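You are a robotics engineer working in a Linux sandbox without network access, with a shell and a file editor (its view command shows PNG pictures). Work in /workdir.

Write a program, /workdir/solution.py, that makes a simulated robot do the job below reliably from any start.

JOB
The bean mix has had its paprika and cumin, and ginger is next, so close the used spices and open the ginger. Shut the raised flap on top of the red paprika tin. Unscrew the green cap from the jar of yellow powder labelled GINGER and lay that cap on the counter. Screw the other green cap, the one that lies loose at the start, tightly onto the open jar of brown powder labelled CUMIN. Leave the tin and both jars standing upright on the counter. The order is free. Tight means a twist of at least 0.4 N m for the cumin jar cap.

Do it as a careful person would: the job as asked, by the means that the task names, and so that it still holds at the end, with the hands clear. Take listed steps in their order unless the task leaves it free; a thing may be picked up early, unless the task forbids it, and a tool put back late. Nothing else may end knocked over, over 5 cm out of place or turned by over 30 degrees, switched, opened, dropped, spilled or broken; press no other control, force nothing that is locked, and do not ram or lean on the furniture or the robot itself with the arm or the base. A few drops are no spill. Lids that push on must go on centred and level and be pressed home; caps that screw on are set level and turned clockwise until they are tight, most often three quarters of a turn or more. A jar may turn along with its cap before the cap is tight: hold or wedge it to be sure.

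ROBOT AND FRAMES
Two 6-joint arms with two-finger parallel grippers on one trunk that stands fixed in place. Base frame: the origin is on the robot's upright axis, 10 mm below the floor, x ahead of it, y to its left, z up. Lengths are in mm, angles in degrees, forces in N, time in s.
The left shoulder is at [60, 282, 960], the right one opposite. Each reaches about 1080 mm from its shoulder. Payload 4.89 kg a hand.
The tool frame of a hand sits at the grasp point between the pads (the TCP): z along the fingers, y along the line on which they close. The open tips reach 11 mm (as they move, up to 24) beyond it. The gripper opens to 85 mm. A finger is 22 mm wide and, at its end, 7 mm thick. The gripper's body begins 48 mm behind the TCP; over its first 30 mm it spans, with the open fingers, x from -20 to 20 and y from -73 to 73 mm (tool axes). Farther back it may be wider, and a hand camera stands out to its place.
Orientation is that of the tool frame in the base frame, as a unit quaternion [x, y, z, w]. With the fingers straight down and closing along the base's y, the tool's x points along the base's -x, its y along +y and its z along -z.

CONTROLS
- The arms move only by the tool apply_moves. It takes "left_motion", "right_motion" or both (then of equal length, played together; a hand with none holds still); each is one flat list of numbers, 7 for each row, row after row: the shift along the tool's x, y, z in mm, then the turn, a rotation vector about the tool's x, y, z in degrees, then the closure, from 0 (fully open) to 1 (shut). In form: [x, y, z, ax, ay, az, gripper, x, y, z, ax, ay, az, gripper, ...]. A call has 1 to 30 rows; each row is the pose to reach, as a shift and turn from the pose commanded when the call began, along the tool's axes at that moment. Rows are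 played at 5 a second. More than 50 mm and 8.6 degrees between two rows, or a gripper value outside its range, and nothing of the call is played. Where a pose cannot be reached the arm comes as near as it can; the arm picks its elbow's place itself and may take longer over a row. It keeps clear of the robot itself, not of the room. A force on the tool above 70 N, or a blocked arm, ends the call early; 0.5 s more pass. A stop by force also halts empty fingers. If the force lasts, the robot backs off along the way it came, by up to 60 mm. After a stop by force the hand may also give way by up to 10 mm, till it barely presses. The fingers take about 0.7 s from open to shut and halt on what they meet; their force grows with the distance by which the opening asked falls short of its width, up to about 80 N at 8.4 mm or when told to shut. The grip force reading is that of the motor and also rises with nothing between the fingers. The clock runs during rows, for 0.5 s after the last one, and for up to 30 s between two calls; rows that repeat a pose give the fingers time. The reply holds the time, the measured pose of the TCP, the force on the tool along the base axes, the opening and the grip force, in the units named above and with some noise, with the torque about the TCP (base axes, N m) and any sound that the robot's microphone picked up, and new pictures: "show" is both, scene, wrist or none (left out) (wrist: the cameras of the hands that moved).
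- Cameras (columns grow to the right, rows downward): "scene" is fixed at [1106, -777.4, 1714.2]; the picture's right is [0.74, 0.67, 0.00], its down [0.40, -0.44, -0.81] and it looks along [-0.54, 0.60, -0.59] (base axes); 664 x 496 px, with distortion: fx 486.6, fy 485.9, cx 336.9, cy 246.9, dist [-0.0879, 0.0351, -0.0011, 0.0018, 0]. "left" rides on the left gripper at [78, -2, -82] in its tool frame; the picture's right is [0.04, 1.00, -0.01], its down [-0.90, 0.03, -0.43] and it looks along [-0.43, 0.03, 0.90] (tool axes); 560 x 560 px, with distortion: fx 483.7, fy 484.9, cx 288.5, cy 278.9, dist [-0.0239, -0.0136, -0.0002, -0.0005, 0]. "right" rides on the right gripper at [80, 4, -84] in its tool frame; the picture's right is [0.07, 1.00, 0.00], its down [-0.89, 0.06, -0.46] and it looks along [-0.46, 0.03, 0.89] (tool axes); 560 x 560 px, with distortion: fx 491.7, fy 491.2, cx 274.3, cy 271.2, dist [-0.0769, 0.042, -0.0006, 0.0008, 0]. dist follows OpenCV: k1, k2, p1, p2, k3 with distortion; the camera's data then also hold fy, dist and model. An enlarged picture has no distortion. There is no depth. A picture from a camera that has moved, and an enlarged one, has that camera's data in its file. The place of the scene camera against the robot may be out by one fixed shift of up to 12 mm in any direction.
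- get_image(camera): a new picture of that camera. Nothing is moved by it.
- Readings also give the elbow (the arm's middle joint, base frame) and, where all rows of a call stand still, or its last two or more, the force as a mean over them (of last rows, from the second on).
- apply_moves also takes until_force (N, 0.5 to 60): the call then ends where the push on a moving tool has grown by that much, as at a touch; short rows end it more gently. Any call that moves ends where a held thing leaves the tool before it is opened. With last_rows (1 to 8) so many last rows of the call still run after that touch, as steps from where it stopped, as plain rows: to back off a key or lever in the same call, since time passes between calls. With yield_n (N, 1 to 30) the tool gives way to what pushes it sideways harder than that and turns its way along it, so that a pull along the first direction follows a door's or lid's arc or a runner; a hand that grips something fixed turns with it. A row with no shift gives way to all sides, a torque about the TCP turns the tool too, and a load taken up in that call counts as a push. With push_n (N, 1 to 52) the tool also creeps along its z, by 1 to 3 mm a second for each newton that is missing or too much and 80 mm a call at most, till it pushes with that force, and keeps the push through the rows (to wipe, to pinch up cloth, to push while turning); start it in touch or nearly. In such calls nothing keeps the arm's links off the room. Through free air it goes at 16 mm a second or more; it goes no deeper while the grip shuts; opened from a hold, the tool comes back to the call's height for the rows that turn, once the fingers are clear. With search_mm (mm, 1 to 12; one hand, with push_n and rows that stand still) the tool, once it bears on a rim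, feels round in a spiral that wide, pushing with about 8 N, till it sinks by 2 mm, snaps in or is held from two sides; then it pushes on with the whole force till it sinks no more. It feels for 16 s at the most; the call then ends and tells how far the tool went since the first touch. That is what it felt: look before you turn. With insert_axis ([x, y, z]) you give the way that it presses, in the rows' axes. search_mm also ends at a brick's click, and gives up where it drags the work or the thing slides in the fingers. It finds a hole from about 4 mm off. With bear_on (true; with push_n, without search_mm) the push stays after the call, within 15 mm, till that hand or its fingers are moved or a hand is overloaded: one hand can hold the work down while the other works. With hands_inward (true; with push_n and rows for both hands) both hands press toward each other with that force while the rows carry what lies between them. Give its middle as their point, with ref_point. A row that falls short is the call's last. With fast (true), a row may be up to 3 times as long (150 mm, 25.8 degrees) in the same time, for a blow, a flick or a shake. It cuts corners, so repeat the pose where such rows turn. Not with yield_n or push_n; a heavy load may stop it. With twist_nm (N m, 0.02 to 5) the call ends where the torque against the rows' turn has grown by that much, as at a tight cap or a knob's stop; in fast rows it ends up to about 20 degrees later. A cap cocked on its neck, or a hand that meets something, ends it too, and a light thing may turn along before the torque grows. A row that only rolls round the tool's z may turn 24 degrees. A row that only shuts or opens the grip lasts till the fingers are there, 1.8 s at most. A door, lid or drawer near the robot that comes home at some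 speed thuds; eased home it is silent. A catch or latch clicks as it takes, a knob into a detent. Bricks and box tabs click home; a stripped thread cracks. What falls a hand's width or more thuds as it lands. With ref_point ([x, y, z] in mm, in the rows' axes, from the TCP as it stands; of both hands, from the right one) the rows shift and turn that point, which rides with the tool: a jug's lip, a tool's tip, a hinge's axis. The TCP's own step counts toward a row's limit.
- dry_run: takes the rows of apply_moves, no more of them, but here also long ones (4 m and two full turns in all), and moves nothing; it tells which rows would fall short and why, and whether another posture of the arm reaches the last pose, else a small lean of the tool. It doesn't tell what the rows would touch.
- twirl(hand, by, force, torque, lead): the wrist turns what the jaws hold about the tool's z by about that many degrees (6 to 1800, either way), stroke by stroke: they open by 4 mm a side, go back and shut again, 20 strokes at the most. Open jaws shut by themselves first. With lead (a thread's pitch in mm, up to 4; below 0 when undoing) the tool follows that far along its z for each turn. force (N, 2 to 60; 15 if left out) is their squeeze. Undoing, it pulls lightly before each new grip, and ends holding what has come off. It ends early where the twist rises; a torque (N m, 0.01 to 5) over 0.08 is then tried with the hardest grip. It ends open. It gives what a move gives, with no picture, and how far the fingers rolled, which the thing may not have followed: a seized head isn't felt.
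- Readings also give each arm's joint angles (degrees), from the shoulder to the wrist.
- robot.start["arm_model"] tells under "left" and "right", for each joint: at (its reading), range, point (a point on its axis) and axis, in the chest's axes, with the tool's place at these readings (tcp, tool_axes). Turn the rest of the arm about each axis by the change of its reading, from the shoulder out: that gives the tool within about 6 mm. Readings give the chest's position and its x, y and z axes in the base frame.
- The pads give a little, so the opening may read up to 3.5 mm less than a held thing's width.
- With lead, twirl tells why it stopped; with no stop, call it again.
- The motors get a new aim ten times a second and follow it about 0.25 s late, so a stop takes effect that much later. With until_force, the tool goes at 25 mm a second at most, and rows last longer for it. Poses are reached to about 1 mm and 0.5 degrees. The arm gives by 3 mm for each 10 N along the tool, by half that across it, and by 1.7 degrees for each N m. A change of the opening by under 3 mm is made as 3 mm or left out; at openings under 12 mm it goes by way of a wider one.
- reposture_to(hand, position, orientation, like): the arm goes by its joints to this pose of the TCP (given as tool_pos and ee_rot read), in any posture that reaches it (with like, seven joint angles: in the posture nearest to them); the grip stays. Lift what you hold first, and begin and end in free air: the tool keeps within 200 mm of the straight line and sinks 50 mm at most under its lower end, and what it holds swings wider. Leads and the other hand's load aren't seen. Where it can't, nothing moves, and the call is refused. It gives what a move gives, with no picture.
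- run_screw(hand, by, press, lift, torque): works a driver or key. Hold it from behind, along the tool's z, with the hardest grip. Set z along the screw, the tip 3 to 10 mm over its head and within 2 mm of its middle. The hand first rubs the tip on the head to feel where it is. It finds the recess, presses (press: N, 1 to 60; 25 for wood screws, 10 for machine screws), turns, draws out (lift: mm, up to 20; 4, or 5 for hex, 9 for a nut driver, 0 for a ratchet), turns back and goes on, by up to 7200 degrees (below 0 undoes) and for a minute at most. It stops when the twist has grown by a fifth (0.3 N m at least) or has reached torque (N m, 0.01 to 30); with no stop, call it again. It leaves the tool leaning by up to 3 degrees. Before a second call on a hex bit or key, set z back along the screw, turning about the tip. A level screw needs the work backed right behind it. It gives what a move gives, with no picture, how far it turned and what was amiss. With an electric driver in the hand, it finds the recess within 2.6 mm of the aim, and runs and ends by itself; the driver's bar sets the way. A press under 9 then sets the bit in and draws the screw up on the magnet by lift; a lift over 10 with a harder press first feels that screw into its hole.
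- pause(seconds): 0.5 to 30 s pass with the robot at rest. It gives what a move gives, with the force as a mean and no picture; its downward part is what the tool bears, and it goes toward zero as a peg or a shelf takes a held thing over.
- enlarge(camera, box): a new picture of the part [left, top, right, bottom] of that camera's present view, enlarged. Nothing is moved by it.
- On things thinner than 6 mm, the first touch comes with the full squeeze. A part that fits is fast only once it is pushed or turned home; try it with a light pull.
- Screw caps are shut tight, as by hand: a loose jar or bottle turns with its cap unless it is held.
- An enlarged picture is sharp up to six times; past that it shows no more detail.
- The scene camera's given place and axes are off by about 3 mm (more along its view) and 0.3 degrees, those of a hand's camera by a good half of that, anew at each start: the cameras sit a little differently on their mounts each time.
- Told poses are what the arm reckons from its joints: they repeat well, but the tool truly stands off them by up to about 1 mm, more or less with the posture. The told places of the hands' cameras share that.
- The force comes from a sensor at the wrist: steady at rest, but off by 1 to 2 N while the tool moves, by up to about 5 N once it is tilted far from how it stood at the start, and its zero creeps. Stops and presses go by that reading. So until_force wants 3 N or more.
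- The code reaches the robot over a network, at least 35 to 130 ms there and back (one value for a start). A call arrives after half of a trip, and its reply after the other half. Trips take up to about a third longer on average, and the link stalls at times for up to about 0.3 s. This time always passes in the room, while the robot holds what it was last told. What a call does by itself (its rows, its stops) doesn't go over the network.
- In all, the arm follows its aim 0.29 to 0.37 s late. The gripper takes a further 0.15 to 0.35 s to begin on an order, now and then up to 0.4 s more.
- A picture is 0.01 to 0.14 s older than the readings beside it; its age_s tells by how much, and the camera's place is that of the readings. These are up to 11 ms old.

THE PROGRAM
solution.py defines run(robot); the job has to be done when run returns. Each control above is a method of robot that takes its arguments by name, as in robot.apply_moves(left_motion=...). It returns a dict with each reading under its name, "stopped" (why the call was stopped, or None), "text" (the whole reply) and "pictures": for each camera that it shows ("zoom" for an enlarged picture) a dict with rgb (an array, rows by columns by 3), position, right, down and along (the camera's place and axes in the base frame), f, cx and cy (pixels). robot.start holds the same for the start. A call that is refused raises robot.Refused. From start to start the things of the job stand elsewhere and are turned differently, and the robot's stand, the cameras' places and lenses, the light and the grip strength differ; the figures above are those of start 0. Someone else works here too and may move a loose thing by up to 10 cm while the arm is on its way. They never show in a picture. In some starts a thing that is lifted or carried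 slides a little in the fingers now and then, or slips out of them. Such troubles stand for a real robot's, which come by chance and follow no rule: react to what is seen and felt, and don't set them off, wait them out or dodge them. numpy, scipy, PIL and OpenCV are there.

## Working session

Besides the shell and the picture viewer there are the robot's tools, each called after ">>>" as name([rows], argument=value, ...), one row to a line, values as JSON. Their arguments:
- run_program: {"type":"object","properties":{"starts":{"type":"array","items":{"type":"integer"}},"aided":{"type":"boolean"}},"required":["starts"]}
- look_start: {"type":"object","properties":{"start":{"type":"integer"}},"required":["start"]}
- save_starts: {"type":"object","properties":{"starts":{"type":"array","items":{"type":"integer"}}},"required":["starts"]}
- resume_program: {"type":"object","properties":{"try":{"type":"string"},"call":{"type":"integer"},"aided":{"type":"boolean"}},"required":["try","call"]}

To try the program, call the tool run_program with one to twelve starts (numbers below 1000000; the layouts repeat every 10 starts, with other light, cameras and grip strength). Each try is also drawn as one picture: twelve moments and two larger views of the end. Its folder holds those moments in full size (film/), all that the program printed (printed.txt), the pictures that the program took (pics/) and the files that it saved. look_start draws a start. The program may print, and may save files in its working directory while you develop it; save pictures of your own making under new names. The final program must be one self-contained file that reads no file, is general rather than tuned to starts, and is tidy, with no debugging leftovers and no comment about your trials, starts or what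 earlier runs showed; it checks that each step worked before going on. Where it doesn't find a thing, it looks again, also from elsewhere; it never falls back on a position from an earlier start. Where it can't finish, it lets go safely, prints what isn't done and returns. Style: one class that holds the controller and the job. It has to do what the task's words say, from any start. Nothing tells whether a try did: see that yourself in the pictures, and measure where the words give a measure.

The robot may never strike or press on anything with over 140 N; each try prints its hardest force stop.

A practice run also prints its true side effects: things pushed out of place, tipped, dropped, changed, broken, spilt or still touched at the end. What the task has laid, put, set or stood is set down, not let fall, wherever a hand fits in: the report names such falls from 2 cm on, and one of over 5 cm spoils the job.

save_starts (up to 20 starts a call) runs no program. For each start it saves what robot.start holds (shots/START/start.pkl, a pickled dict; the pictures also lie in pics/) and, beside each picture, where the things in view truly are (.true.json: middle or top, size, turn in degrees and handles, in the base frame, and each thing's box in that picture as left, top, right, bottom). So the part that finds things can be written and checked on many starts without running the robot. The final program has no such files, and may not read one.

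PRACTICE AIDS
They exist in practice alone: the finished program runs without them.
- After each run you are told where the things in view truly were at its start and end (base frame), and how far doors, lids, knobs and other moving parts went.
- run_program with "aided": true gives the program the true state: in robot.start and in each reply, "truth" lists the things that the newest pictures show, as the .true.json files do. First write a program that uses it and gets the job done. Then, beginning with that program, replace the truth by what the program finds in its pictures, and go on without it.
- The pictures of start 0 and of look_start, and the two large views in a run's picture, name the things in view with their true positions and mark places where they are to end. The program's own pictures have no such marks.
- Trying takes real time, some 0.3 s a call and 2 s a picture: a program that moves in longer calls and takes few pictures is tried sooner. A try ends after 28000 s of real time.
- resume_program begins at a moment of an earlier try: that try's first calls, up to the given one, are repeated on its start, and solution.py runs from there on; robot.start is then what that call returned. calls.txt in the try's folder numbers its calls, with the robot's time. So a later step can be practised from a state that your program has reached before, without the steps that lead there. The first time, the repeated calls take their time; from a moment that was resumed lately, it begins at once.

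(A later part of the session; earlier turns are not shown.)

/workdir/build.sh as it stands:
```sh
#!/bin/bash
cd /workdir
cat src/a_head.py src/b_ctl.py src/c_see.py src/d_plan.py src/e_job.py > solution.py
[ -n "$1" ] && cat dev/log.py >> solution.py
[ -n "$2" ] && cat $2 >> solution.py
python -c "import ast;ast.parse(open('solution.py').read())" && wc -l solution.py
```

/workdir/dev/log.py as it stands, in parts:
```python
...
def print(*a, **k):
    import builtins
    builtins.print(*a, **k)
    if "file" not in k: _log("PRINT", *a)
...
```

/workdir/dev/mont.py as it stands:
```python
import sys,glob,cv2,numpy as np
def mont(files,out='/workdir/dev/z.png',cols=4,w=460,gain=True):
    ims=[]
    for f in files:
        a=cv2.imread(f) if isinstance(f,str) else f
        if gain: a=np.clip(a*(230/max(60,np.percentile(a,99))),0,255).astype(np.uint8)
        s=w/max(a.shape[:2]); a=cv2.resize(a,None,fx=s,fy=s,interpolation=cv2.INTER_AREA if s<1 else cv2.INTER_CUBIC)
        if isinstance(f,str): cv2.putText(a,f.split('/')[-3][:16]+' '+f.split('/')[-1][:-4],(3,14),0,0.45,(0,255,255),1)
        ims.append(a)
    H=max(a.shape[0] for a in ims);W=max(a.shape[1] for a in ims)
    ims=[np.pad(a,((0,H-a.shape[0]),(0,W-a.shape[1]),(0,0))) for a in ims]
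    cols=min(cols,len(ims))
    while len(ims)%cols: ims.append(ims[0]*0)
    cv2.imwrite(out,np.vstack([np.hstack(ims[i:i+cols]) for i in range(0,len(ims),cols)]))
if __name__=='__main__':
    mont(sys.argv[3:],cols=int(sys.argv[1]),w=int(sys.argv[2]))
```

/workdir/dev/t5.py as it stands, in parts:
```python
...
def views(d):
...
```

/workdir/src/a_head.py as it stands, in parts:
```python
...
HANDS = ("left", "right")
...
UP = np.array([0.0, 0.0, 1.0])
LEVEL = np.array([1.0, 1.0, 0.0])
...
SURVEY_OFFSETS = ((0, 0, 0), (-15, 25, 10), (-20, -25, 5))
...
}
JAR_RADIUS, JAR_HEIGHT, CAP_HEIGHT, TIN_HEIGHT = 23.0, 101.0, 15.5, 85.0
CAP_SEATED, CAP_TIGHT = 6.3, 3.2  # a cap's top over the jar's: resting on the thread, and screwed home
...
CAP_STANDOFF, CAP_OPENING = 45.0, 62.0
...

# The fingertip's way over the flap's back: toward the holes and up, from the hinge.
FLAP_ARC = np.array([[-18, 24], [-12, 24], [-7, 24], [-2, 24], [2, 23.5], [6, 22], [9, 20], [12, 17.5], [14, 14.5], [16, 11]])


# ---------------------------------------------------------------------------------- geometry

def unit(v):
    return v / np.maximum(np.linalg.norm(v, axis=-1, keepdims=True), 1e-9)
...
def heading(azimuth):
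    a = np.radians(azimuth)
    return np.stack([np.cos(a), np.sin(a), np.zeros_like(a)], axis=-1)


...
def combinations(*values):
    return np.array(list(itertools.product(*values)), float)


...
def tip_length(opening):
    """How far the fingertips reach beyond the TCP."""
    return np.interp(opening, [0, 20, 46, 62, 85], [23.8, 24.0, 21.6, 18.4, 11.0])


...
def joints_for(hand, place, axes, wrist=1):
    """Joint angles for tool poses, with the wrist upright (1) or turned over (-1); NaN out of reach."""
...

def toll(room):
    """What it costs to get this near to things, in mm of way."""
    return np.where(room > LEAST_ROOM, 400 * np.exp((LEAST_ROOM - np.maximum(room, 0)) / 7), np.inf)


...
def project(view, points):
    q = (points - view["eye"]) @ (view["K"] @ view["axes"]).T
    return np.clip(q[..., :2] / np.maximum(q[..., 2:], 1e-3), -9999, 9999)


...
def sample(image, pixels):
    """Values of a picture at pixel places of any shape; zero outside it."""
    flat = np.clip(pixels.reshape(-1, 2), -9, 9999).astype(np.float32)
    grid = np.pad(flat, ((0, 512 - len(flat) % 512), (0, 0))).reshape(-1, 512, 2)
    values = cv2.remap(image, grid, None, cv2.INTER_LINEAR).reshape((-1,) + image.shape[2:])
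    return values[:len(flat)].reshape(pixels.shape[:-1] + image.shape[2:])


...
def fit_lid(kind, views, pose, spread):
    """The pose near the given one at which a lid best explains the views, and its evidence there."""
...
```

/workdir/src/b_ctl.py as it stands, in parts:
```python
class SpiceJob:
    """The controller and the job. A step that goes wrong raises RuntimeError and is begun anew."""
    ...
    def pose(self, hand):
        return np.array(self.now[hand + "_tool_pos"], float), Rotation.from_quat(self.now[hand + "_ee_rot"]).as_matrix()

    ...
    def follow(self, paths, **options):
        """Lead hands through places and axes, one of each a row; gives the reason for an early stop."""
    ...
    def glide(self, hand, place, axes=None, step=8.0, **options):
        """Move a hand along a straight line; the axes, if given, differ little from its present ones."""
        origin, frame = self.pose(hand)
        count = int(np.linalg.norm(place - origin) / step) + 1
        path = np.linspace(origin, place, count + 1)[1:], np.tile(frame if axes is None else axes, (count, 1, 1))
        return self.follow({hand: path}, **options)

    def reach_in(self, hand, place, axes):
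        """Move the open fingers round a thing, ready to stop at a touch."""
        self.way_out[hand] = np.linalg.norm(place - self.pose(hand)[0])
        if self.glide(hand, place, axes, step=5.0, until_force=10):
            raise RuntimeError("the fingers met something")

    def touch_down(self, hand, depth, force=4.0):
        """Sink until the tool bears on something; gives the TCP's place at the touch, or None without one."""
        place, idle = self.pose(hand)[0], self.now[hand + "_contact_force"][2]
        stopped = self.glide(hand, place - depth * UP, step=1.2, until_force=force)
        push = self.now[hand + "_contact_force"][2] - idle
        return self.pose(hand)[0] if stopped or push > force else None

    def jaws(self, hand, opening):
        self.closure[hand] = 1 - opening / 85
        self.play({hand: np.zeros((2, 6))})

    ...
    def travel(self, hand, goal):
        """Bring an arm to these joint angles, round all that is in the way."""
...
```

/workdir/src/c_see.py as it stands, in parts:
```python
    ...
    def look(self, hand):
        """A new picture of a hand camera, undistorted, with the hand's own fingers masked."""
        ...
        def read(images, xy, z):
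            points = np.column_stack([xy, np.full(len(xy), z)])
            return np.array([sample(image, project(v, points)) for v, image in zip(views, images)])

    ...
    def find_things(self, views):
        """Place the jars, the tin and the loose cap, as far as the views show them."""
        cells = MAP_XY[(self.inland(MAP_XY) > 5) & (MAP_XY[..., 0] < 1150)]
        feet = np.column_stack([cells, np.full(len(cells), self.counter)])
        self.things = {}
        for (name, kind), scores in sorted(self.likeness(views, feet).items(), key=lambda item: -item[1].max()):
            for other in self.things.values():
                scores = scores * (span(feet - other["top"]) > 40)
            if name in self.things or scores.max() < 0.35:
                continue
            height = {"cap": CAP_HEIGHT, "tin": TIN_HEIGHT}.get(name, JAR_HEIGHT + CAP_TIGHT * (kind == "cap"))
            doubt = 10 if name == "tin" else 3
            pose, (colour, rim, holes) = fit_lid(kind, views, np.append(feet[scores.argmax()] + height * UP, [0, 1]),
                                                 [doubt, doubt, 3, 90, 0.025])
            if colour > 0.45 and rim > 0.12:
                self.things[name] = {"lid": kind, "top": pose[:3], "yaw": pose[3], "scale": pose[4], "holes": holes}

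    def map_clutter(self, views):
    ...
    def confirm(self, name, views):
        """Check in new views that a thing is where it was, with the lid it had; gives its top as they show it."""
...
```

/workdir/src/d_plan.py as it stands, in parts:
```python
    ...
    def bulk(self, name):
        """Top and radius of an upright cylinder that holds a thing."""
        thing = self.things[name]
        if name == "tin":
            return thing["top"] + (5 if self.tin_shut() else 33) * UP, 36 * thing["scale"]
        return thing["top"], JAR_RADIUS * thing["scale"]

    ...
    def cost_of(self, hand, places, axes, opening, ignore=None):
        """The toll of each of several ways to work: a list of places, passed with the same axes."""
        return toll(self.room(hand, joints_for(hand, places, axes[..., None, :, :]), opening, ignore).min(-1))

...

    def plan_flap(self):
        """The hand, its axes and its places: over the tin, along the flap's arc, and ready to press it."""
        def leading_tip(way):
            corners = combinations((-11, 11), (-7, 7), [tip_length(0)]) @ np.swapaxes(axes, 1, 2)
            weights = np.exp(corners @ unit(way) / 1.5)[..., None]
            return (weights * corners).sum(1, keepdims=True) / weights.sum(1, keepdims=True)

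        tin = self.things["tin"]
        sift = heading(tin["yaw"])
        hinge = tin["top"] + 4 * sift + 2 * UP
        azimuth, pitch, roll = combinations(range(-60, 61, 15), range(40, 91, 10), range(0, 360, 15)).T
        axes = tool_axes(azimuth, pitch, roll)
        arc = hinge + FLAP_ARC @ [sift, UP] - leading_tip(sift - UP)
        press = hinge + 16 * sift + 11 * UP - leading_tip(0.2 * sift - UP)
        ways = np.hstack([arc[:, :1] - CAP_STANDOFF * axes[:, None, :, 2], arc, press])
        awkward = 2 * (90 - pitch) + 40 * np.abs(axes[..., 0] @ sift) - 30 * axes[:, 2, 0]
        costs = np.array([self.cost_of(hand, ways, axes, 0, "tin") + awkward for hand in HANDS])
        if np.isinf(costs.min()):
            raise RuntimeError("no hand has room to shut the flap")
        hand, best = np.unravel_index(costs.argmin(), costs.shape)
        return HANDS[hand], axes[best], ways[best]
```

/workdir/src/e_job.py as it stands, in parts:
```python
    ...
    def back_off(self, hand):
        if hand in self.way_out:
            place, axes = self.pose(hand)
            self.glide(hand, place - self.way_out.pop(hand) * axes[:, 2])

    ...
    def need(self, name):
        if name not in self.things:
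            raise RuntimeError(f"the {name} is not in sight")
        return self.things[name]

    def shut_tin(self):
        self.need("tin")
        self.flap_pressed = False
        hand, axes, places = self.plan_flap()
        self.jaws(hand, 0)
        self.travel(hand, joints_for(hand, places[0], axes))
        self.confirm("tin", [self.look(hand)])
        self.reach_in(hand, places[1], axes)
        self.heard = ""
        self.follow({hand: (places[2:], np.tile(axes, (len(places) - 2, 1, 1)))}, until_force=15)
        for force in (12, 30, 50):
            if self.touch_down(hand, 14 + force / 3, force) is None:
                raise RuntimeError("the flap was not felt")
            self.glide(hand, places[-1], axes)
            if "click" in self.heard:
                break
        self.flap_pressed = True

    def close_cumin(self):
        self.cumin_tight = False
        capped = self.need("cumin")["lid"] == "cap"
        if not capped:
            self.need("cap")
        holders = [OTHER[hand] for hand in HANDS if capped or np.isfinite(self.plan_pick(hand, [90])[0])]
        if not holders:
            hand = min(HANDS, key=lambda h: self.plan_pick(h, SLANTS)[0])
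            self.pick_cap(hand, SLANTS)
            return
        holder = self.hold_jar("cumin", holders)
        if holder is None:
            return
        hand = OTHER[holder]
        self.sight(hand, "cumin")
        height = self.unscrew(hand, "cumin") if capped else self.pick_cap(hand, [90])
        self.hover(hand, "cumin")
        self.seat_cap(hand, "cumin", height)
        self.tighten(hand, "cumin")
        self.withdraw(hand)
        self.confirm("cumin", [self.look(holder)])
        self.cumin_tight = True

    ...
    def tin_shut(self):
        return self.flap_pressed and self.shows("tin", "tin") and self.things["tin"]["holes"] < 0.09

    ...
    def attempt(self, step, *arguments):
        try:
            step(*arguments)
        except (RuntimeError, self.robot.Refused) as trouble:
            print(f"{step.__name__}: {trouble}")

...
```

```bash
cd /workdir && python - <<'EOF'
import re
s=open('src/a_head.py').read()
a=s.index("\n# The fingertip's way");b=s.index("\n\n# ------",a)
s=s[:a]+s[b:]
s=s.replace("JAR_RADIUS, JAR_HEIGHT, CAP_HEIGHT, TIN_HEIGHT = 23.0, 101.0, 15.5, 85.0","JAR_RADIUS, JAR_HEIGHT, CAP_HEIGHT, TIN_HEIGHT, FLAP_LENGTH = 23.0, 101.0, 15.5, 85.0, 30.0")
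s=s.replace('''def toll(room):''','''def on_flap(tin, angles, length=FLAP_LENGTH):
    """Where the middle of the tin's flap is, so far from its hinge, when it stands at these angles."""
    sift, a = heading(tin["yaw"]), np.radians(angles)[..., None]
    return tin["top"] + (4 + length * np.cos(a)) * sift + (2 + length * np.sin(a)) * UP


def toll(room):''')
s=s.rstrip()+'''


def flap_angle(tin, views):
    """The angle at which the flap's end stands out most clearly in the views."""
    angles = np.arange(20.0, 131, 2)
    across = np.outer((-11, -5, 5, 11), heading(tin["yaw"] + 90))
    points = np.hstack([on_flap(tin, angles, length)[:, None] + across for length in (22, 25, 28)])
    shown = sum(sample(view["cream"], project(view, points)).mean(-1) for view in views)
    narrow, wide = (ndimage.gaussian_filter1d(shown, sigma, mode="nearest") for sigma in (1.5, 6))
    return angles[(narrow - wide)[angles < 110].argmax()]


'''
open('src/a_head.py','w').write(s)

s=open('src/c_see.py').read()
s=s.replace('''        self.things = {}
''','''        before, self.things = self.things, {}
''')
s=s.replace('''"scale": pose[4], "holes": holes}
''','''"scale": pose[4], "open": holes > 0.08}
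        tin = self.things.get("tin")
        if tin:
            tin["angle"] = flap_angle(tin, views) if tin["open"] else 20.0
            if not tin["open"]:  # with its holes covered, both ends look alike
                tin["yaw"] += 180 * round((before.get("tin", tin)["yaw"] - tin["yaw"]) / 180)
''')
open('src/c_see.py','w').write(s)

s=open('src/d_plan.py').read()
s=s[:s.index('    def plan_flap(')]+'''    def plan_flap(self):
        """The hand for the flap, its axes, and its places: over the flap's edge, along its arc, and on its back."""
        tin = self.things["tin"]
        sift, hinge = heading(tin["yaw"]), heading(tin["yaw"] + 90)
        rake, lean, side = combinations(np.radians(range(-35, 36, 5)), np.radians(range(-50, 51, 5)), (-1, 1)).T[..., None]
        y = side * (sift * np.cos(rake) + UP * np.sin(rake))
        z = (sift * np.sin(rake) - UP * np.cos(rake)) * np.cos(lean) + hinge * np.sin(lean)
        x = np.cross(y, z)
        lowest = tip_length(0) * z - 11 * x * np.sign(x[:, 2:].round(3))
        arc = on_flap(tin, np.linspace(tin["angle"], 18, 18)) - lowest[:, None]
        back = on_flap(tin, 0.0, 17) - lowest - 7 * side * y * np.where(rake > 0, -1, 1)
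        ways = np.hstack([arc[:, :1] - CAP_STANDOFF * z[:, None], arc, back[:, None]])
        axes = np.stack([x, y, z], axis=-1)
        awkward = (400 * np.abs(rake) + 60 * np.abs(lean))[:, 0] - 20 * x[:, 2]
        costs = np.array([self.cost_of(hand, ways, axes, 0, "tin") + awkward for hand in HANDS])
        if np.isinf(costs.min()):
            raise RuntimeError("no hand has room to shut the flap")
        hand, best = np.unravel_index(costs.argmin(), costs.shape)
        return HANDS[hand], axes[best], ways[best, 0], arc[best], back[best]
'''
s=s.replace("(5 if self.tin_shut() else 33)",'(33 if thing["open"] else 10)')
open('src/d_plan.py','w').write(s)

s=open('src/e_job.py').read()
a=s.index('    def shut_tin(');b=s.index('    def close_cumin(')
s=s[:a]+'''    def shut_tin(self):
        """Draw the flap over by its edge, which pins the light tin to the counter, and press it home."""
        upright = self.need("tin")["angle"] > 80
        self.flap_pressed = False
        hand, axes, over, arc, back = self.plan_flap()
        self.jaws(hand, 0)
        self.travel(hand, joints_for(hand, over, axes))
        shift = (self.confirm("tin", [self.look(hand)]) - self.things["tin"]["top"]) / 2
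        arc, back = arc + shift, back + shift
        self.reach_in(hand, arc[0] + 6 * UP, axes)
        self.touch_down(hand, 14 if upright else 7, force=3)
        sunk = arc[0, 2] - self.pose(hand)[0][2] + 1.5 * upright
        self.heard = ""
        self.follow({hand: (arc - sunk * UP, np.tile(axes, (len(arc), 1, 1)))}, until_force=20)
        clear = back + 13 * UP
        if self.pose(hand)[0][2] > clear[2] + 3:
            raise RuntimeError("the flap did not go over")
        self.glide(hand, self.pose(hand)[0] * LEVEL + clear[2] * UP, axes)
        for force in (12, 30, 50):
            self.glide(hand, clear, axes)
            if self.touch_down(hand, 18 + force / 2, force) is None:
                raise RuntimeError("the flap was not felt")
            if "click" in self.heard:
                break
        self.flap_pressed = True

'''+s[b:]
s=s.replace('self.things["tin"]["holes"] < 0.09','not self.things["tin"]["open"]')
open('src/e_job.py','w').write(s)
EOF
cat > dev/only_tin.py <<'EOF'
def work(self):
    self.attempt(self.survey, SURVEY_OFFSETS[0]); t0 = dict(self.things["tin"])
    self.attempt(self.shut_tin)
    h = [h for h in HANDS if h in self.way_out][0]
    self.back_off(h)
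    p, e = fit_lid("tin", [self.look(h)], np.append(t0["top"], [t0["yaw"], t0["scale"]]), [8, 8, 0.5, 8, 0.005])
    print("angle", t0["angle"], "moved", p[:2] - t0["top"][:2], round(p[3] - t0["yaw"], 1), np.round(e, 2).tolist(), self.heard)
SpiceJob.work = work
EOF
cat > dev/lg.sh <<'EOF'
#!/bin/bash
# lg.sh RUNDIR [regex]
grep -E "${2:-.}" $1/log.txt | grep -v find_things | sed -E 's/stopped in row ([0-9]*) \([a-z ]*\): (the force on the tool changed|FORCE).*commanded pose now lies on the row.s line, as far along as the tool got/FORCE \1/; s/stopped in row ([0-9]*) \([a-z ]*\): the torque grew.*measured one/TWIST \1/; s/(close_cumin|open_ginger|shut_tin)\///; s/, / /g' | cut -c1-${3:-220}
EOF
chmod +x dev/lg.sh; ./build.sh dev dev/only_tin.py
```

```text
1198 solution.py
```

>>> run_program(starts=[24,20,22,29,27,26], aided=true)

```text
start 24: the program ran to its end; ended at 69 s after 41 calls; force stops 0; side effects: none; picture: runs/008_start24/film.png
truly, at the start (base frame, mm): paprika tin sift flap middle [857.0, -271.0, 1010.0], turned to 102.5 degrees (shut 0.0, open 105.0); ginger jar middle [897.0, -87.0, 960.0], turned -91.0 degrees; cumin jar middle [807.0, 99.0, 960.0], turned 4.0 degrees
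truly, at the end (base frame, mm): paprika tin sift flap middle [851.0, -244.0, 1010.0], turned to 105.0 degrees (shut 0.0, open 105.0); ginger jar middle [897.0, -87.0, 960.0], turned -91.0 degrees; cumin jar middle [807.0, 99.0, 960.0], turned 4.0 degrees; paprika tin pour flap middle [856.0, -263.0, 996.0], turned to -0.0 degrees (shut 0.0, open 105.0); paprika tin middle [852.0, -244.0, 952.0], turned -77.0 degrees; garlic grinder collar middle [901.0, -415.0, 1015.0], turned to 0.0 degrees (shut 0.0, open 360.0); garlic grinder middle [901.0, -415.0, 970.0], turned -152.0 degrees; top drawer middle [978.0, -139.0, 787.0], slid to 0.0 (shut 0.0, open 475.0); glass mixing bowl middle [1162.0, -148.0, 961.0], turned -73.0 degrees; cumin jar cap middle [875.0, 147.0, 917.0], turned -97.0 degrees
truly, parts that move: paprika tin sift flap turns from 0 (shut) to 105 (open) degrees: 102.5 at the start, 102.5 to 105 on the way, 105 at the end; paprika tin pour flap turns from 0 (shut) to 105 (open) degrees: -0 at the start, -0 to -0 on the way, -0 at the end; garlic grinder collar turns from 0 (shut) to 360 (open) degrees: 0 at the start, 0 to 0 on the way, 0 at the end; top drawer slides from 0 (shut) to 475 (open) mm: 0 at the start, 0 to 0 on the way, 0 at the end; second drawer slides from 0 (shut) to 475 (open) mm: 0 at the start, 0 to 0 on the way, 0 at the end
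shut_tin: the flap did not go over
angle 102.0 moved [-6.2 27.2] 0.8 [0.84, 0.44, 0.36]

start 20: the program ran to its end; ended at 70 s after 42 calls; force stops 0; side effects: none; picture: runs/008_start20/film.png
truly, at the start (base frame, mm): paprika tin sift flap middle [861.0, -205.0, 1010.0], turned to 101.7 degrees (shut 0.0, open 105.0); ginger jar middle [749.0, 74.0, 960.0], turned -167.0 degrees; cumin jar middle [902.0, 216.0, 960.0], turned 154.0 degrees; ginger jar cap middle [749.0, 74.0, 1006.0], turned -167.0 degrees; cumin jar cap middle [802.0, 234.0, 917.0], turned -89.0 degrees
truly, at the end (base frame, mm): paprika tin sift flap middle [880.0, -181.0, 1010.0], turned to 105.0 degrees (shut 0.0, open 105.0); ginger jar middle [749.0, 74.0, 960.0], turned -167.0 degrees; cumin jar middle [902.0, 216.0, 960.0], turned 154.0 degrees; paprika tin pour flap middle [868.0, -196.0, 996.0], turned to -0.0 degrees (shut 0.0, open 105.0); paprika tin middle [880.0, -182.0, 952.0], turned -130.0 degrees; ginger jar cap middle [749.0, 74.0, 1006.0], turned -167.0 degrees; glass mixing bowl middle [1146.0, -2.0, 961.0], turned -114.0 degrees
truly, parts that move: paprika tin sift flap turns from 0 (shut) to 105 (open) degrees: 101.7 at the start, 101.7 to 105 on the way, 105 at the end; paprika tin pour flap turns from 0 (shut) to 105 (open) degrees: -0 at the start, -0 to -0 on the way, -0 at the end; garlic grinder collar turns from 0 (shut) to 360 (open) degrees: -0 at the start, -0 to -0 on the way, -0 at the end
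shut_tin: the flap did not go over
angle 104.0 moved [19.9 23.3] -0.3 [0.83, 0.45, 0.54]

start 22: the program ran to its end; ended at 77 s after 45 calls; force stops 0; side effects: none; picture: runs/008_start22/film.png
truly, at the start (base frame, mm): ginger jar middle [727.0, -75.0, 953.0], turned -94.0 degrees; cumin jar middle [869.0, -30.0, 953.0], turned 59.0 degrees; paprika tin pour flap middle [859.0, -294.0, 990.0], turned to -0.0 degrees (shut 0.0, open 105.0); paprika tin middle [844.0, -282.0, 945.0], turned -39.0 degrees; ginger jar cap middle [727.0, -75.0, 999.0], turned -94.0 degrees; tumbler middle [911.0, -468.0, 949.0], turned -68.0 degrees; cumin jar cap middle [823.0, 152.0, 911.0], turned -94.0 degrees
truly, at the end (base frame, mm): paprika tin sift flap middle [834.0, -274.0, 990.0], turned to -0.0 degrees (shut 0.0, open 105.0); ginger jar middle [727.0, -75.0, 953.0], turned -94.0 degrees; cumin jar middle [869.0, -30.0, 953.0], turned 59.0 degrees; paprika tin pour flap middle [863.0, -298.0, 990.0], turned to -0.0 degrees (shut 0.0, open 105.0); paprika tin middle [849.0, -286.0, 945.0], turned -39.0 degrees; tumbler middle [911.0, -468.0, 949.0], turned -68.0 degrees; top drawer middle [940.0, -128.0, 781.0], slid to 0.0 (shut 0.0, open 475.0); glass mixing bowl middle [1105.0, -113.0, 954.0], turned -35.0 degrees; garlic grinder collar middle [1096.0, -486.0, 1008.0], turned to -0.0 degrees (shut 0.0, open 360.0); garlic grinder middle [1096.0, -486.0, 964.0], turned -165.0 degrees; cumin jar cap middle [823.0, 152.0, 911.0], turned -94.0 degrees
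truly, parts that move: paprika tin pour flap turns from 0 (shut) to 105 (open) degrees: -0 at the start, -0 to -0 on the way, -0 at the end; paprika tin sift flap turns from 0 (shut) to 105 (open) degrees: 83.8 at the start, -0 to 83.8 on the way, -0 at the end; garlic grinder collar turns from 0 (shut) to 360 (open) degrees: -0 at the start, -0 to -0 on the way, -0 at the end; top drawer slides from 0 (shut) to 475 (open) mm: 0 at the start, 0 to 0 on the way, 0 at the end; second drawer slides from 0 (shut) to 475 (open) mm: 0 at the start, 0 to 0 on the way, 0 at the end
angle 84.0 moved [ 4.3 -4.1] 0.1 [0.87, 0.47, 0.0] heard: click

start 29: the program ran to its end; ended at 92 s after 50 calls; force stops 1, the hardest at 72 N; side effects: the hand isn't clear of paprika tin sift flap; picture: runs/008_start29/film.png
truly, at the start (base frame, mm): paprika tin sift flap middle [857.0, -269.0, 1002.0], turned to 72.3 degrees (shut 0.0, open 105.0); ginger jar middle [821.0, -165.0, 952.0], turned 125.0 degrees; cumin jar middle [899.0, -78.0, 952.0], turned 37.0 degrees; ginger jar cap middle [821.0, -165.0, 998.0], turned 125.0 degrees; paprika tin pour flap middle [875.0, -289.0, 988.0], turned to -0.0 degrees (shut 0.0, open 105.0); paprika tin middle [862.0, -275.0, 944.0], turned -48.0 degrees
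truly, at the end (base frame, mm): paprika tin sift flap middle [868.0, -278.0, 1002.0], turned to 74.1 degrees (shut 0.0, open 105.0); ginger jar middle [821.0, -165.0, 952.0], turned 125.0 degrees; cumin jar middle [899.0, -78.0, 952.0], turned 37.0 degrees; paprika tin pour flap middle [887.0, -297.0, 988.0], turned to -0.0 degrees (shut 0.0, open 105.0); paprika tin middle [874.0, -284.0, 944.0], turned -46.0 degrees; ginger jar cap middle [821.0, -165.0, 998.0], turned 125.0 degrees; dish soap middle [1030.0, -298.0, 1014.0], turned -119.0 degrees; pasta box middle [945.0, -460.0, 996.0], turned 165.0 degrees; garlic grinder collar middle [1077.0, -399.0, 1007.0], turned to -0.0 degrees (shut 0.0, open 360.0); garlic grinder middle [1077.0, -399.0, 962.0], turned -162.0 degrees; glass mixing bowl middle [1201.0, -80.0, 953.0], turned -83.0 degrees; cumin jar cap middle [869.0, 151.0, 909.0], turned -94.0 degrees
truly, parts that move: paprika tin sift flap turns from 0 (shut) to 105 (open) degrees: 72.3 at the start, 72.3 to 74.1 on the way, 74.1 at the end; paprika tin pour flap turns from 0 (shut) to 105 (open) degrees: -0 at the start, -0 to -0 on the way, -0 at the end; garlic grinder collar turns from 0 (shut) to 360 (open) degrees: -0 at the start, -0 to -0 on the way, -0 at the end
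angle 74.0 moved [12.2 -7.8] 0.9 [0.79, 0.41, 0.43]

start 27: the program ran to its end; ended at 75 s after 45 calls; force stops 0; side effects: none; picture: runs/008_start27/film.png
truly, at the start (base frame, mm): paprika tin sift flap middle [926.0, -239.0, 998.0], turned to 78.2 degrees (shut 0.0, open 105.0); ginger jar middle [865.0, -110.0, 948.0], turned 31.0 degrees; cumin jar middle [954.0, 136.0, 948.0], turned -7.0 degrees; ginger jar cap middle [865.0, -110.0, 994.0], turned 31.0 degrees
truly, at the end (base frame, mm): paprika tin sift flap middle [919.0, -234.0, 984.0], turned to -0.0 degrees (shut 0.0, open 105.0); ginger jar middle [865.0, -110.0, 948.0], turned 31.0 degrees; cumin jar middle [954.0, 136.0, 948.0], turned -7.0 degrees; paprika tin pour flap middle [949.0, -256.0, 984.0], turned to -0.0 degrees (shut 0.0, open 105.0); paprika tin middle [934.0, -245.0, 940.0], turned -37.0 degrees; ginger jar cap middle [865.0, -110.0, 994.0], turned 31.0 degrees; garlic grinder middle [1022.0, -368.0, 958.0], turned -116.0 degrees; tumbler middle [1094.0, -232.0, 943.0], turned 19.0 degrees; can of kidney beans middle [842.0, 41.0, 952.0], turned 50.0 degrees; glass mixing bowl middle [1202.0, -48.0, 949.0], turned -126.0 degrees
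truly, parts that move: paprika tin sift flap turns from 0 (shut) to 105 (open) degrees: 78.2 at the start, -0 to 78.2 on the way, -0 at the end; paprika tin pour flap turns from 0 (shut) to 105 (open) degrees: -0 at the start, -0 to -0 on the way, -0 at the end; garlic grinder collar turns from 0 (shut) to 360 (open) degrees: -0 at the start, -0 to -0 on the way, -0 at the end; top drawer slides from 0 (shut) to 475 (open) mm: 0 at the start, 0 to 0 on the way, 0 at the end
angle 80.0 moved [0. 0.] 0.0 [0.0, 0.0, 0.0] heard: click

start 26: the program ran to its end; ended at 78 s after 45 calls; force stops 0; side effects: none; picture: runs/008_start26/film.png
truly, at the start (base frame, mm): paprika tin sift flap middle [924.0, -123.0, 994.0], turned to 96.3 degrees (shut 0.0, open 105.0); ginger jar middle [796.0, -29.0, 943.0], turned 79.0 degrees; cumin jar middle [914.0, 119.0, 943.0], turned -148.0 degrees; ginger jar cap middle [796.0, -29.0, 989.0], turned 79.0 degrees; paprika tin pour flap middle [919.0, -143.0, 979.0], turned to -0.0 degrees (shut 0.0, open 105.0); can of kidney beans middle [914.0, -244.0, 948.0], turned -54.0 degrees
truly, at the end (base frame, mm): paprika tin sift flap middle [923.0, -118.0, 979.0], turned to -0.0 degrees (shut 0.0, open 105.0); ginger jar middle [796.0, -29.0, 943.0], turned 79.0 degrees; cumin jar middle [914.0, 119.0, 943.0], turned -148.0 degrees; paprika tin pour flap middle [914.0, -154.0, 979.0], turned to -0.0 degrees (shut 0.0, open 105.0); paprika tin middle [919.0, -136.0, 935.0], turned -104.0 degrees; ginger jar cap middle [796.0, -29.0, 989.0], turned 79.0 degrees; can of kidney beans middle [914.0, -244.0, 948.0], turned -54.0 degrees; garlic grinder collar middle [1017.0, -242.0, 998.0], turned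 to -0.0 degrees (shut 0.0, open 360.0); garlic grinder middle [1017.0, -242.0, 954.0], turned -63.0 degrees; tumbler middle [1033.0, 16.0, 939.0], turned 65.0 degrees; glass mixing bowl middle [1233.0, 6.0, 944.0], turned -95.0 degrees; fragrant rice box middle [987.0, 267.0, 978.0], turned 110.0 degrees; cumin jar cap middle [845.0, 298.0, 901.0], turned -86.0 degrees; black pepper grinder collar middle [1271.0, -352.0, 998.0], turned to 0.0 degrees (shut 0.0, open 360.0); black pepper grinder middle [1271.0, -352.0, 954.0], turned -87.0 degrees
truly, parts that move: paprika tin sift flap turns from 0 (shut) to 105 (open) degrees: 96.3 at the start, -0 to 96.5 on the way, -0 at the end; paprika tin pour flap turns from 0 (shut) to 105 (open) degrees: -0 at the start, -0 to -0 on the way, -0 at the end; garlic grinder collar turns from 0 (shut) to 360 (open) degrees: -0 at the start, -0 to -0 on the way, -0 at the end; black pepper grinder collar turns from 0 (shut) to 360 (open) degrees: 0 at the start, 0 to 0 on the way, 0 at the end
angle 96.0 moved [0. 0.] 0.0 [0.0, 0.0, 0.0] heard: click
```

```bash
cd /workdir && for s in 24 20 29 26 22; do echo == $s; dev/lg.sh runs/008_start$s | tail -n +5; done; python dev/mont.py 4 440 $(for s in 24 29 27 26; do ls runs/008_start$s/pics/*.png | tail -2; done)
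```

```text
== 24
 37   60.8 reach_in/glide r [858.0 -273.2 1056.7] F [0.3 0.3 1.0] Tz 0.01 w 0.0 q6 -12.0 
 38   63.6 touch_down/glide r [857.9 -273.3 1048.3] F [0.0 0.3 1.5] Tz 0.0 w 0.0 q6 -12.0 FORCE 11
 39   67.4 shut_tin r [852.5 -246.6 1048.4] F [0.0 -0.1 2.8] Tz -0.01 w 0.0 q6 -10.2 FORCE 16
PRINT shut_tin: the flap did not go over
 40   69.1 back_off/glide r [851.5 -246.4 1086.2] F [0.1 0.0 0.0] Tz -0.01 w 0.0 q6 -10.2 
      fit  tin [41] at [ 851.4 -244.5  995.1  463.8] shift [-6.2 27.2  0.2] scale 0.969 ev [0.84 0.44 0.36]
PRINT angle 102.0 moved [-6.2 27.2] 0.8 [0.84 0.44 0.36] 
== 20
      fit confirm tin [37] at [ 860.4 -206.6  995.3   49.1] shift [-0.1 -1.1  1.7] scale 0.960 ev [0.88 0.42 0.4]
 38   62.0 reach_in/glide r [864.2 -213.2 1056.4] F [-0.6 0.6 -0.1] Tz 0.03 w 0.0 q6 -134.1 
 39   64.3 touch_down/glide r [863.9 -213.3 1050.1] F [0.1 -0.2 0.9] Tz 0.01 w 0.0 q6 -134.1 FORCE 9
 40   68.2 shut_tin r [883.1 -189.9 1049.9] F [-0.5 0.6 2.7] Tz 0.01 w 0.0 q6 -132.2 FORCE 16
PRINT shut_tin: the flap did not go over
 41   70.0 back_off/glide r [877.8 -186.1 1087.2] F [0.2 0.4 -0.4] Tz -0.01 w 0.0 q6 -131.9 
      fit  tin [42] at [ 880.4 -182.2  993.8   50.2] shift [19.9 23.3  0.2] scale 0.961 ev [0.83 0.45 0.54]
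PRINT angle 104.0 moved [19.9 23.3] -0.3 [0.83 0.45 0.54] 
== 29
      fit confirm tin [37] at [ 862.6 -274.1  987.5  132.6] shift [0.5 1.1 0. ] scale 0.988 ev [0.81 0.34 0.28]
 38   61.1 reach_in/glide r [854.1 -265.7 1049.2] F [0.3 0.3 0.5] Tz 0.02 w 0.0 q6 138.7 
 39   63.0 touch_down/glide r [854.1 -265.8 1041.3] F [-0.4 -0.2 0.9] Tz 0.01 w 0.0 q6 138.6 
 40   67.4 shut_tin r [839.9 -250.7 1022.5] F [0.5 0.4 -0.7] Tz 0.0 w 0.0 q6 139.6 
 41   68.3 glide r [840.2 -250.7 1026.1] F [-0.6 0.0 0.2] Tz 0.01 w 0.0 q6 139.7 
 42   69.6 glide r [852.5 -263.9 1026.3] F [0.2 0.3 -0.1] Tz 0.0 w 0.0 q6 138.8 
 43   74.6 touch_down/glide r [852.7 -263.9 1010.1] F [0.0 0.6 0.2] Tz -0.01 w 0.0 q6 138.8 FORCE 21
 44   75.9 glide r [853.0 -264.5 1025.8] F [0.1 0.2 -0.5] Tz 0.01 w 0.0 q6 138.7 
 45   81.5 touch_down/glide r [852.5 -264.5 1010.1] F [-2.6 -0.2 21.1] Tz 0.02 w 0.0 q6 138.7 
 46   83.3 touch_down/glide r [852.4 -264.6 1010.0] F [-5.5 -0.4 50.7] Tz 0.0 w 0.0 q6 138.6 
 47   84.7 glide r [853.7 -264.5 1010.1] F [-2.4 -0.1 22.9] Tz -0.04 w 0.0 q6 138.5 
 48   90.1 touch_down/glide r [855.4 -264.6 1010.0] F [-0.2 0.1 3.9] Tz 0.01 w 0.0 q6 138.7 stops so far: 1 the hardest at 72 N | stopped in row 24 (right hand): the force on the tool passed its limit at 72 N (the readin
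 49   91.8 back_off/glide r [854.9 -265.0 1045.7] F [0.4 0.3 0.0] Tz 0.01 w 0.0 q6 138.6 stops so far: 1 the hardest at 72 N
      fit  tin [50] at [ 874.3 -283.   987.6  133.8] shift [12.2 -7.8  0.1] scale 0.992 ev [0.79 0.41 0.43]
PRINT angle 74.0 moved [12.2 -7.8] 0.9 [0.79 0.41 0.43] 
== 26
      fit confirm tin [37] at [ 923.9 -126.1  979.8  435.8] shift [-0.8 -0.5  1.7] scale 0.970 ev [0.76 0.31 0.42]
 38   62.4 reach_in/glide r [922.7 -125.0 1043.0] F [1.4 0.5 1.4] Tz -0.09 w 0.0 q6 -157.8 
 39   64.9 touch_down/glide r [922.5 -125.0 1035.1] F [1.4 0.6 3.1] Tz -0.1 w 0.0 q6 -157.8 FORCE 10
 40   69.2 shut_tin r [928.3 -93.9 1013.3] F [1.4 -0.1 2.3] Tz -0.04 w 0.0 q6 -155.9 
 41   70.1 glide r [928.1 -93.7 1019.5] F [1.9 0.9 0.8] Tz -0.14 w 0.0 q6 -155.9 
 42   71.3 glide r [924.9 -111.0 1020.4] F [1.5 0.5 1.5] Tz -0.1 w 0.0 q6 -157.0 
 43   76.0 touch_down/glide r [924.5 -111.6 1007.4] F [1.1 0.3 3.8] Tz -0.09 w 0.0 q6 -156.5 heard: click | FORCE 21
 44   77.7 back_off/glide r [906.9 -107.5 1039.8] F [1.6 0.6 1.3] Tz -0.11 w 0.0 q6 -155.9 
      fit  tin [45] at [ 924.7 -125.7  978.1  438.4] shift [0. 0. 0.] scale 0.966 ev [0.0 0.0 0.0]
PRINT angle 96.0 moved [0. 0.] 0.0 [0.0 0.0 0.0] heard: click
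== 22
      fit confirm tin [37] at [ 843.8 -282.1  986.7  499.2] shift [ 0.  -0.5  0.5] scale 0.984 ev [0.79 0.37 0.51]
 38   62.5 reach_in/glide r [842.5 -271.9 1048.8] F [0.4 -0.2 -0.2] Tz 0.03 w 0.0 q6 127.8 
 39   64.7 touch_down/glide r [842.3 -272.0 1044.3] F [-0.3 -0.3 0.7] Tz 0.01 w 0.0 q6 127.8 FORCE 8
 40   69.0 shut_tin r [822.9 -256.7 1022.3] F [0.1 0.1 0.4] Tz 0.02 w 0.0 q6 128.5 
 41   69.9 glide r [822.8 -256.8 1026.6] F [0.2 0.1 -0.3] Tz 0.02 w 0.0 q6 128.5 
 42   71.2 glide r [836.4 -267.6 1027.1] F [-0.2 -0.1 -0.3] Tz 0.0 w 0.0 q6 128.2 
 43   75.2 touch_down/glide r [836.9 -267.6 1016.3] F [-0.8 -0.1 1.5] Tz 0.0 w 0.0 q6 128.2 heard: click | FORCE 17
 44   76.9 back_off/glide r [833.0 -272.7 1053.9] F [-0.3 -0.1 0.0] Tz 0.01 w 0.0 q6 127.8 
      fit  tin [45] at [ 848.  -285.7  986.2  501.5] shift [ 4.3 -4.1  0.1] scale 0.988 ev [0.87 0.47 0.0]
PRINT angle 84.0 moved [ 4.3 -4.1] 0.1 [0.87 0.47 0.0] heard: click
```

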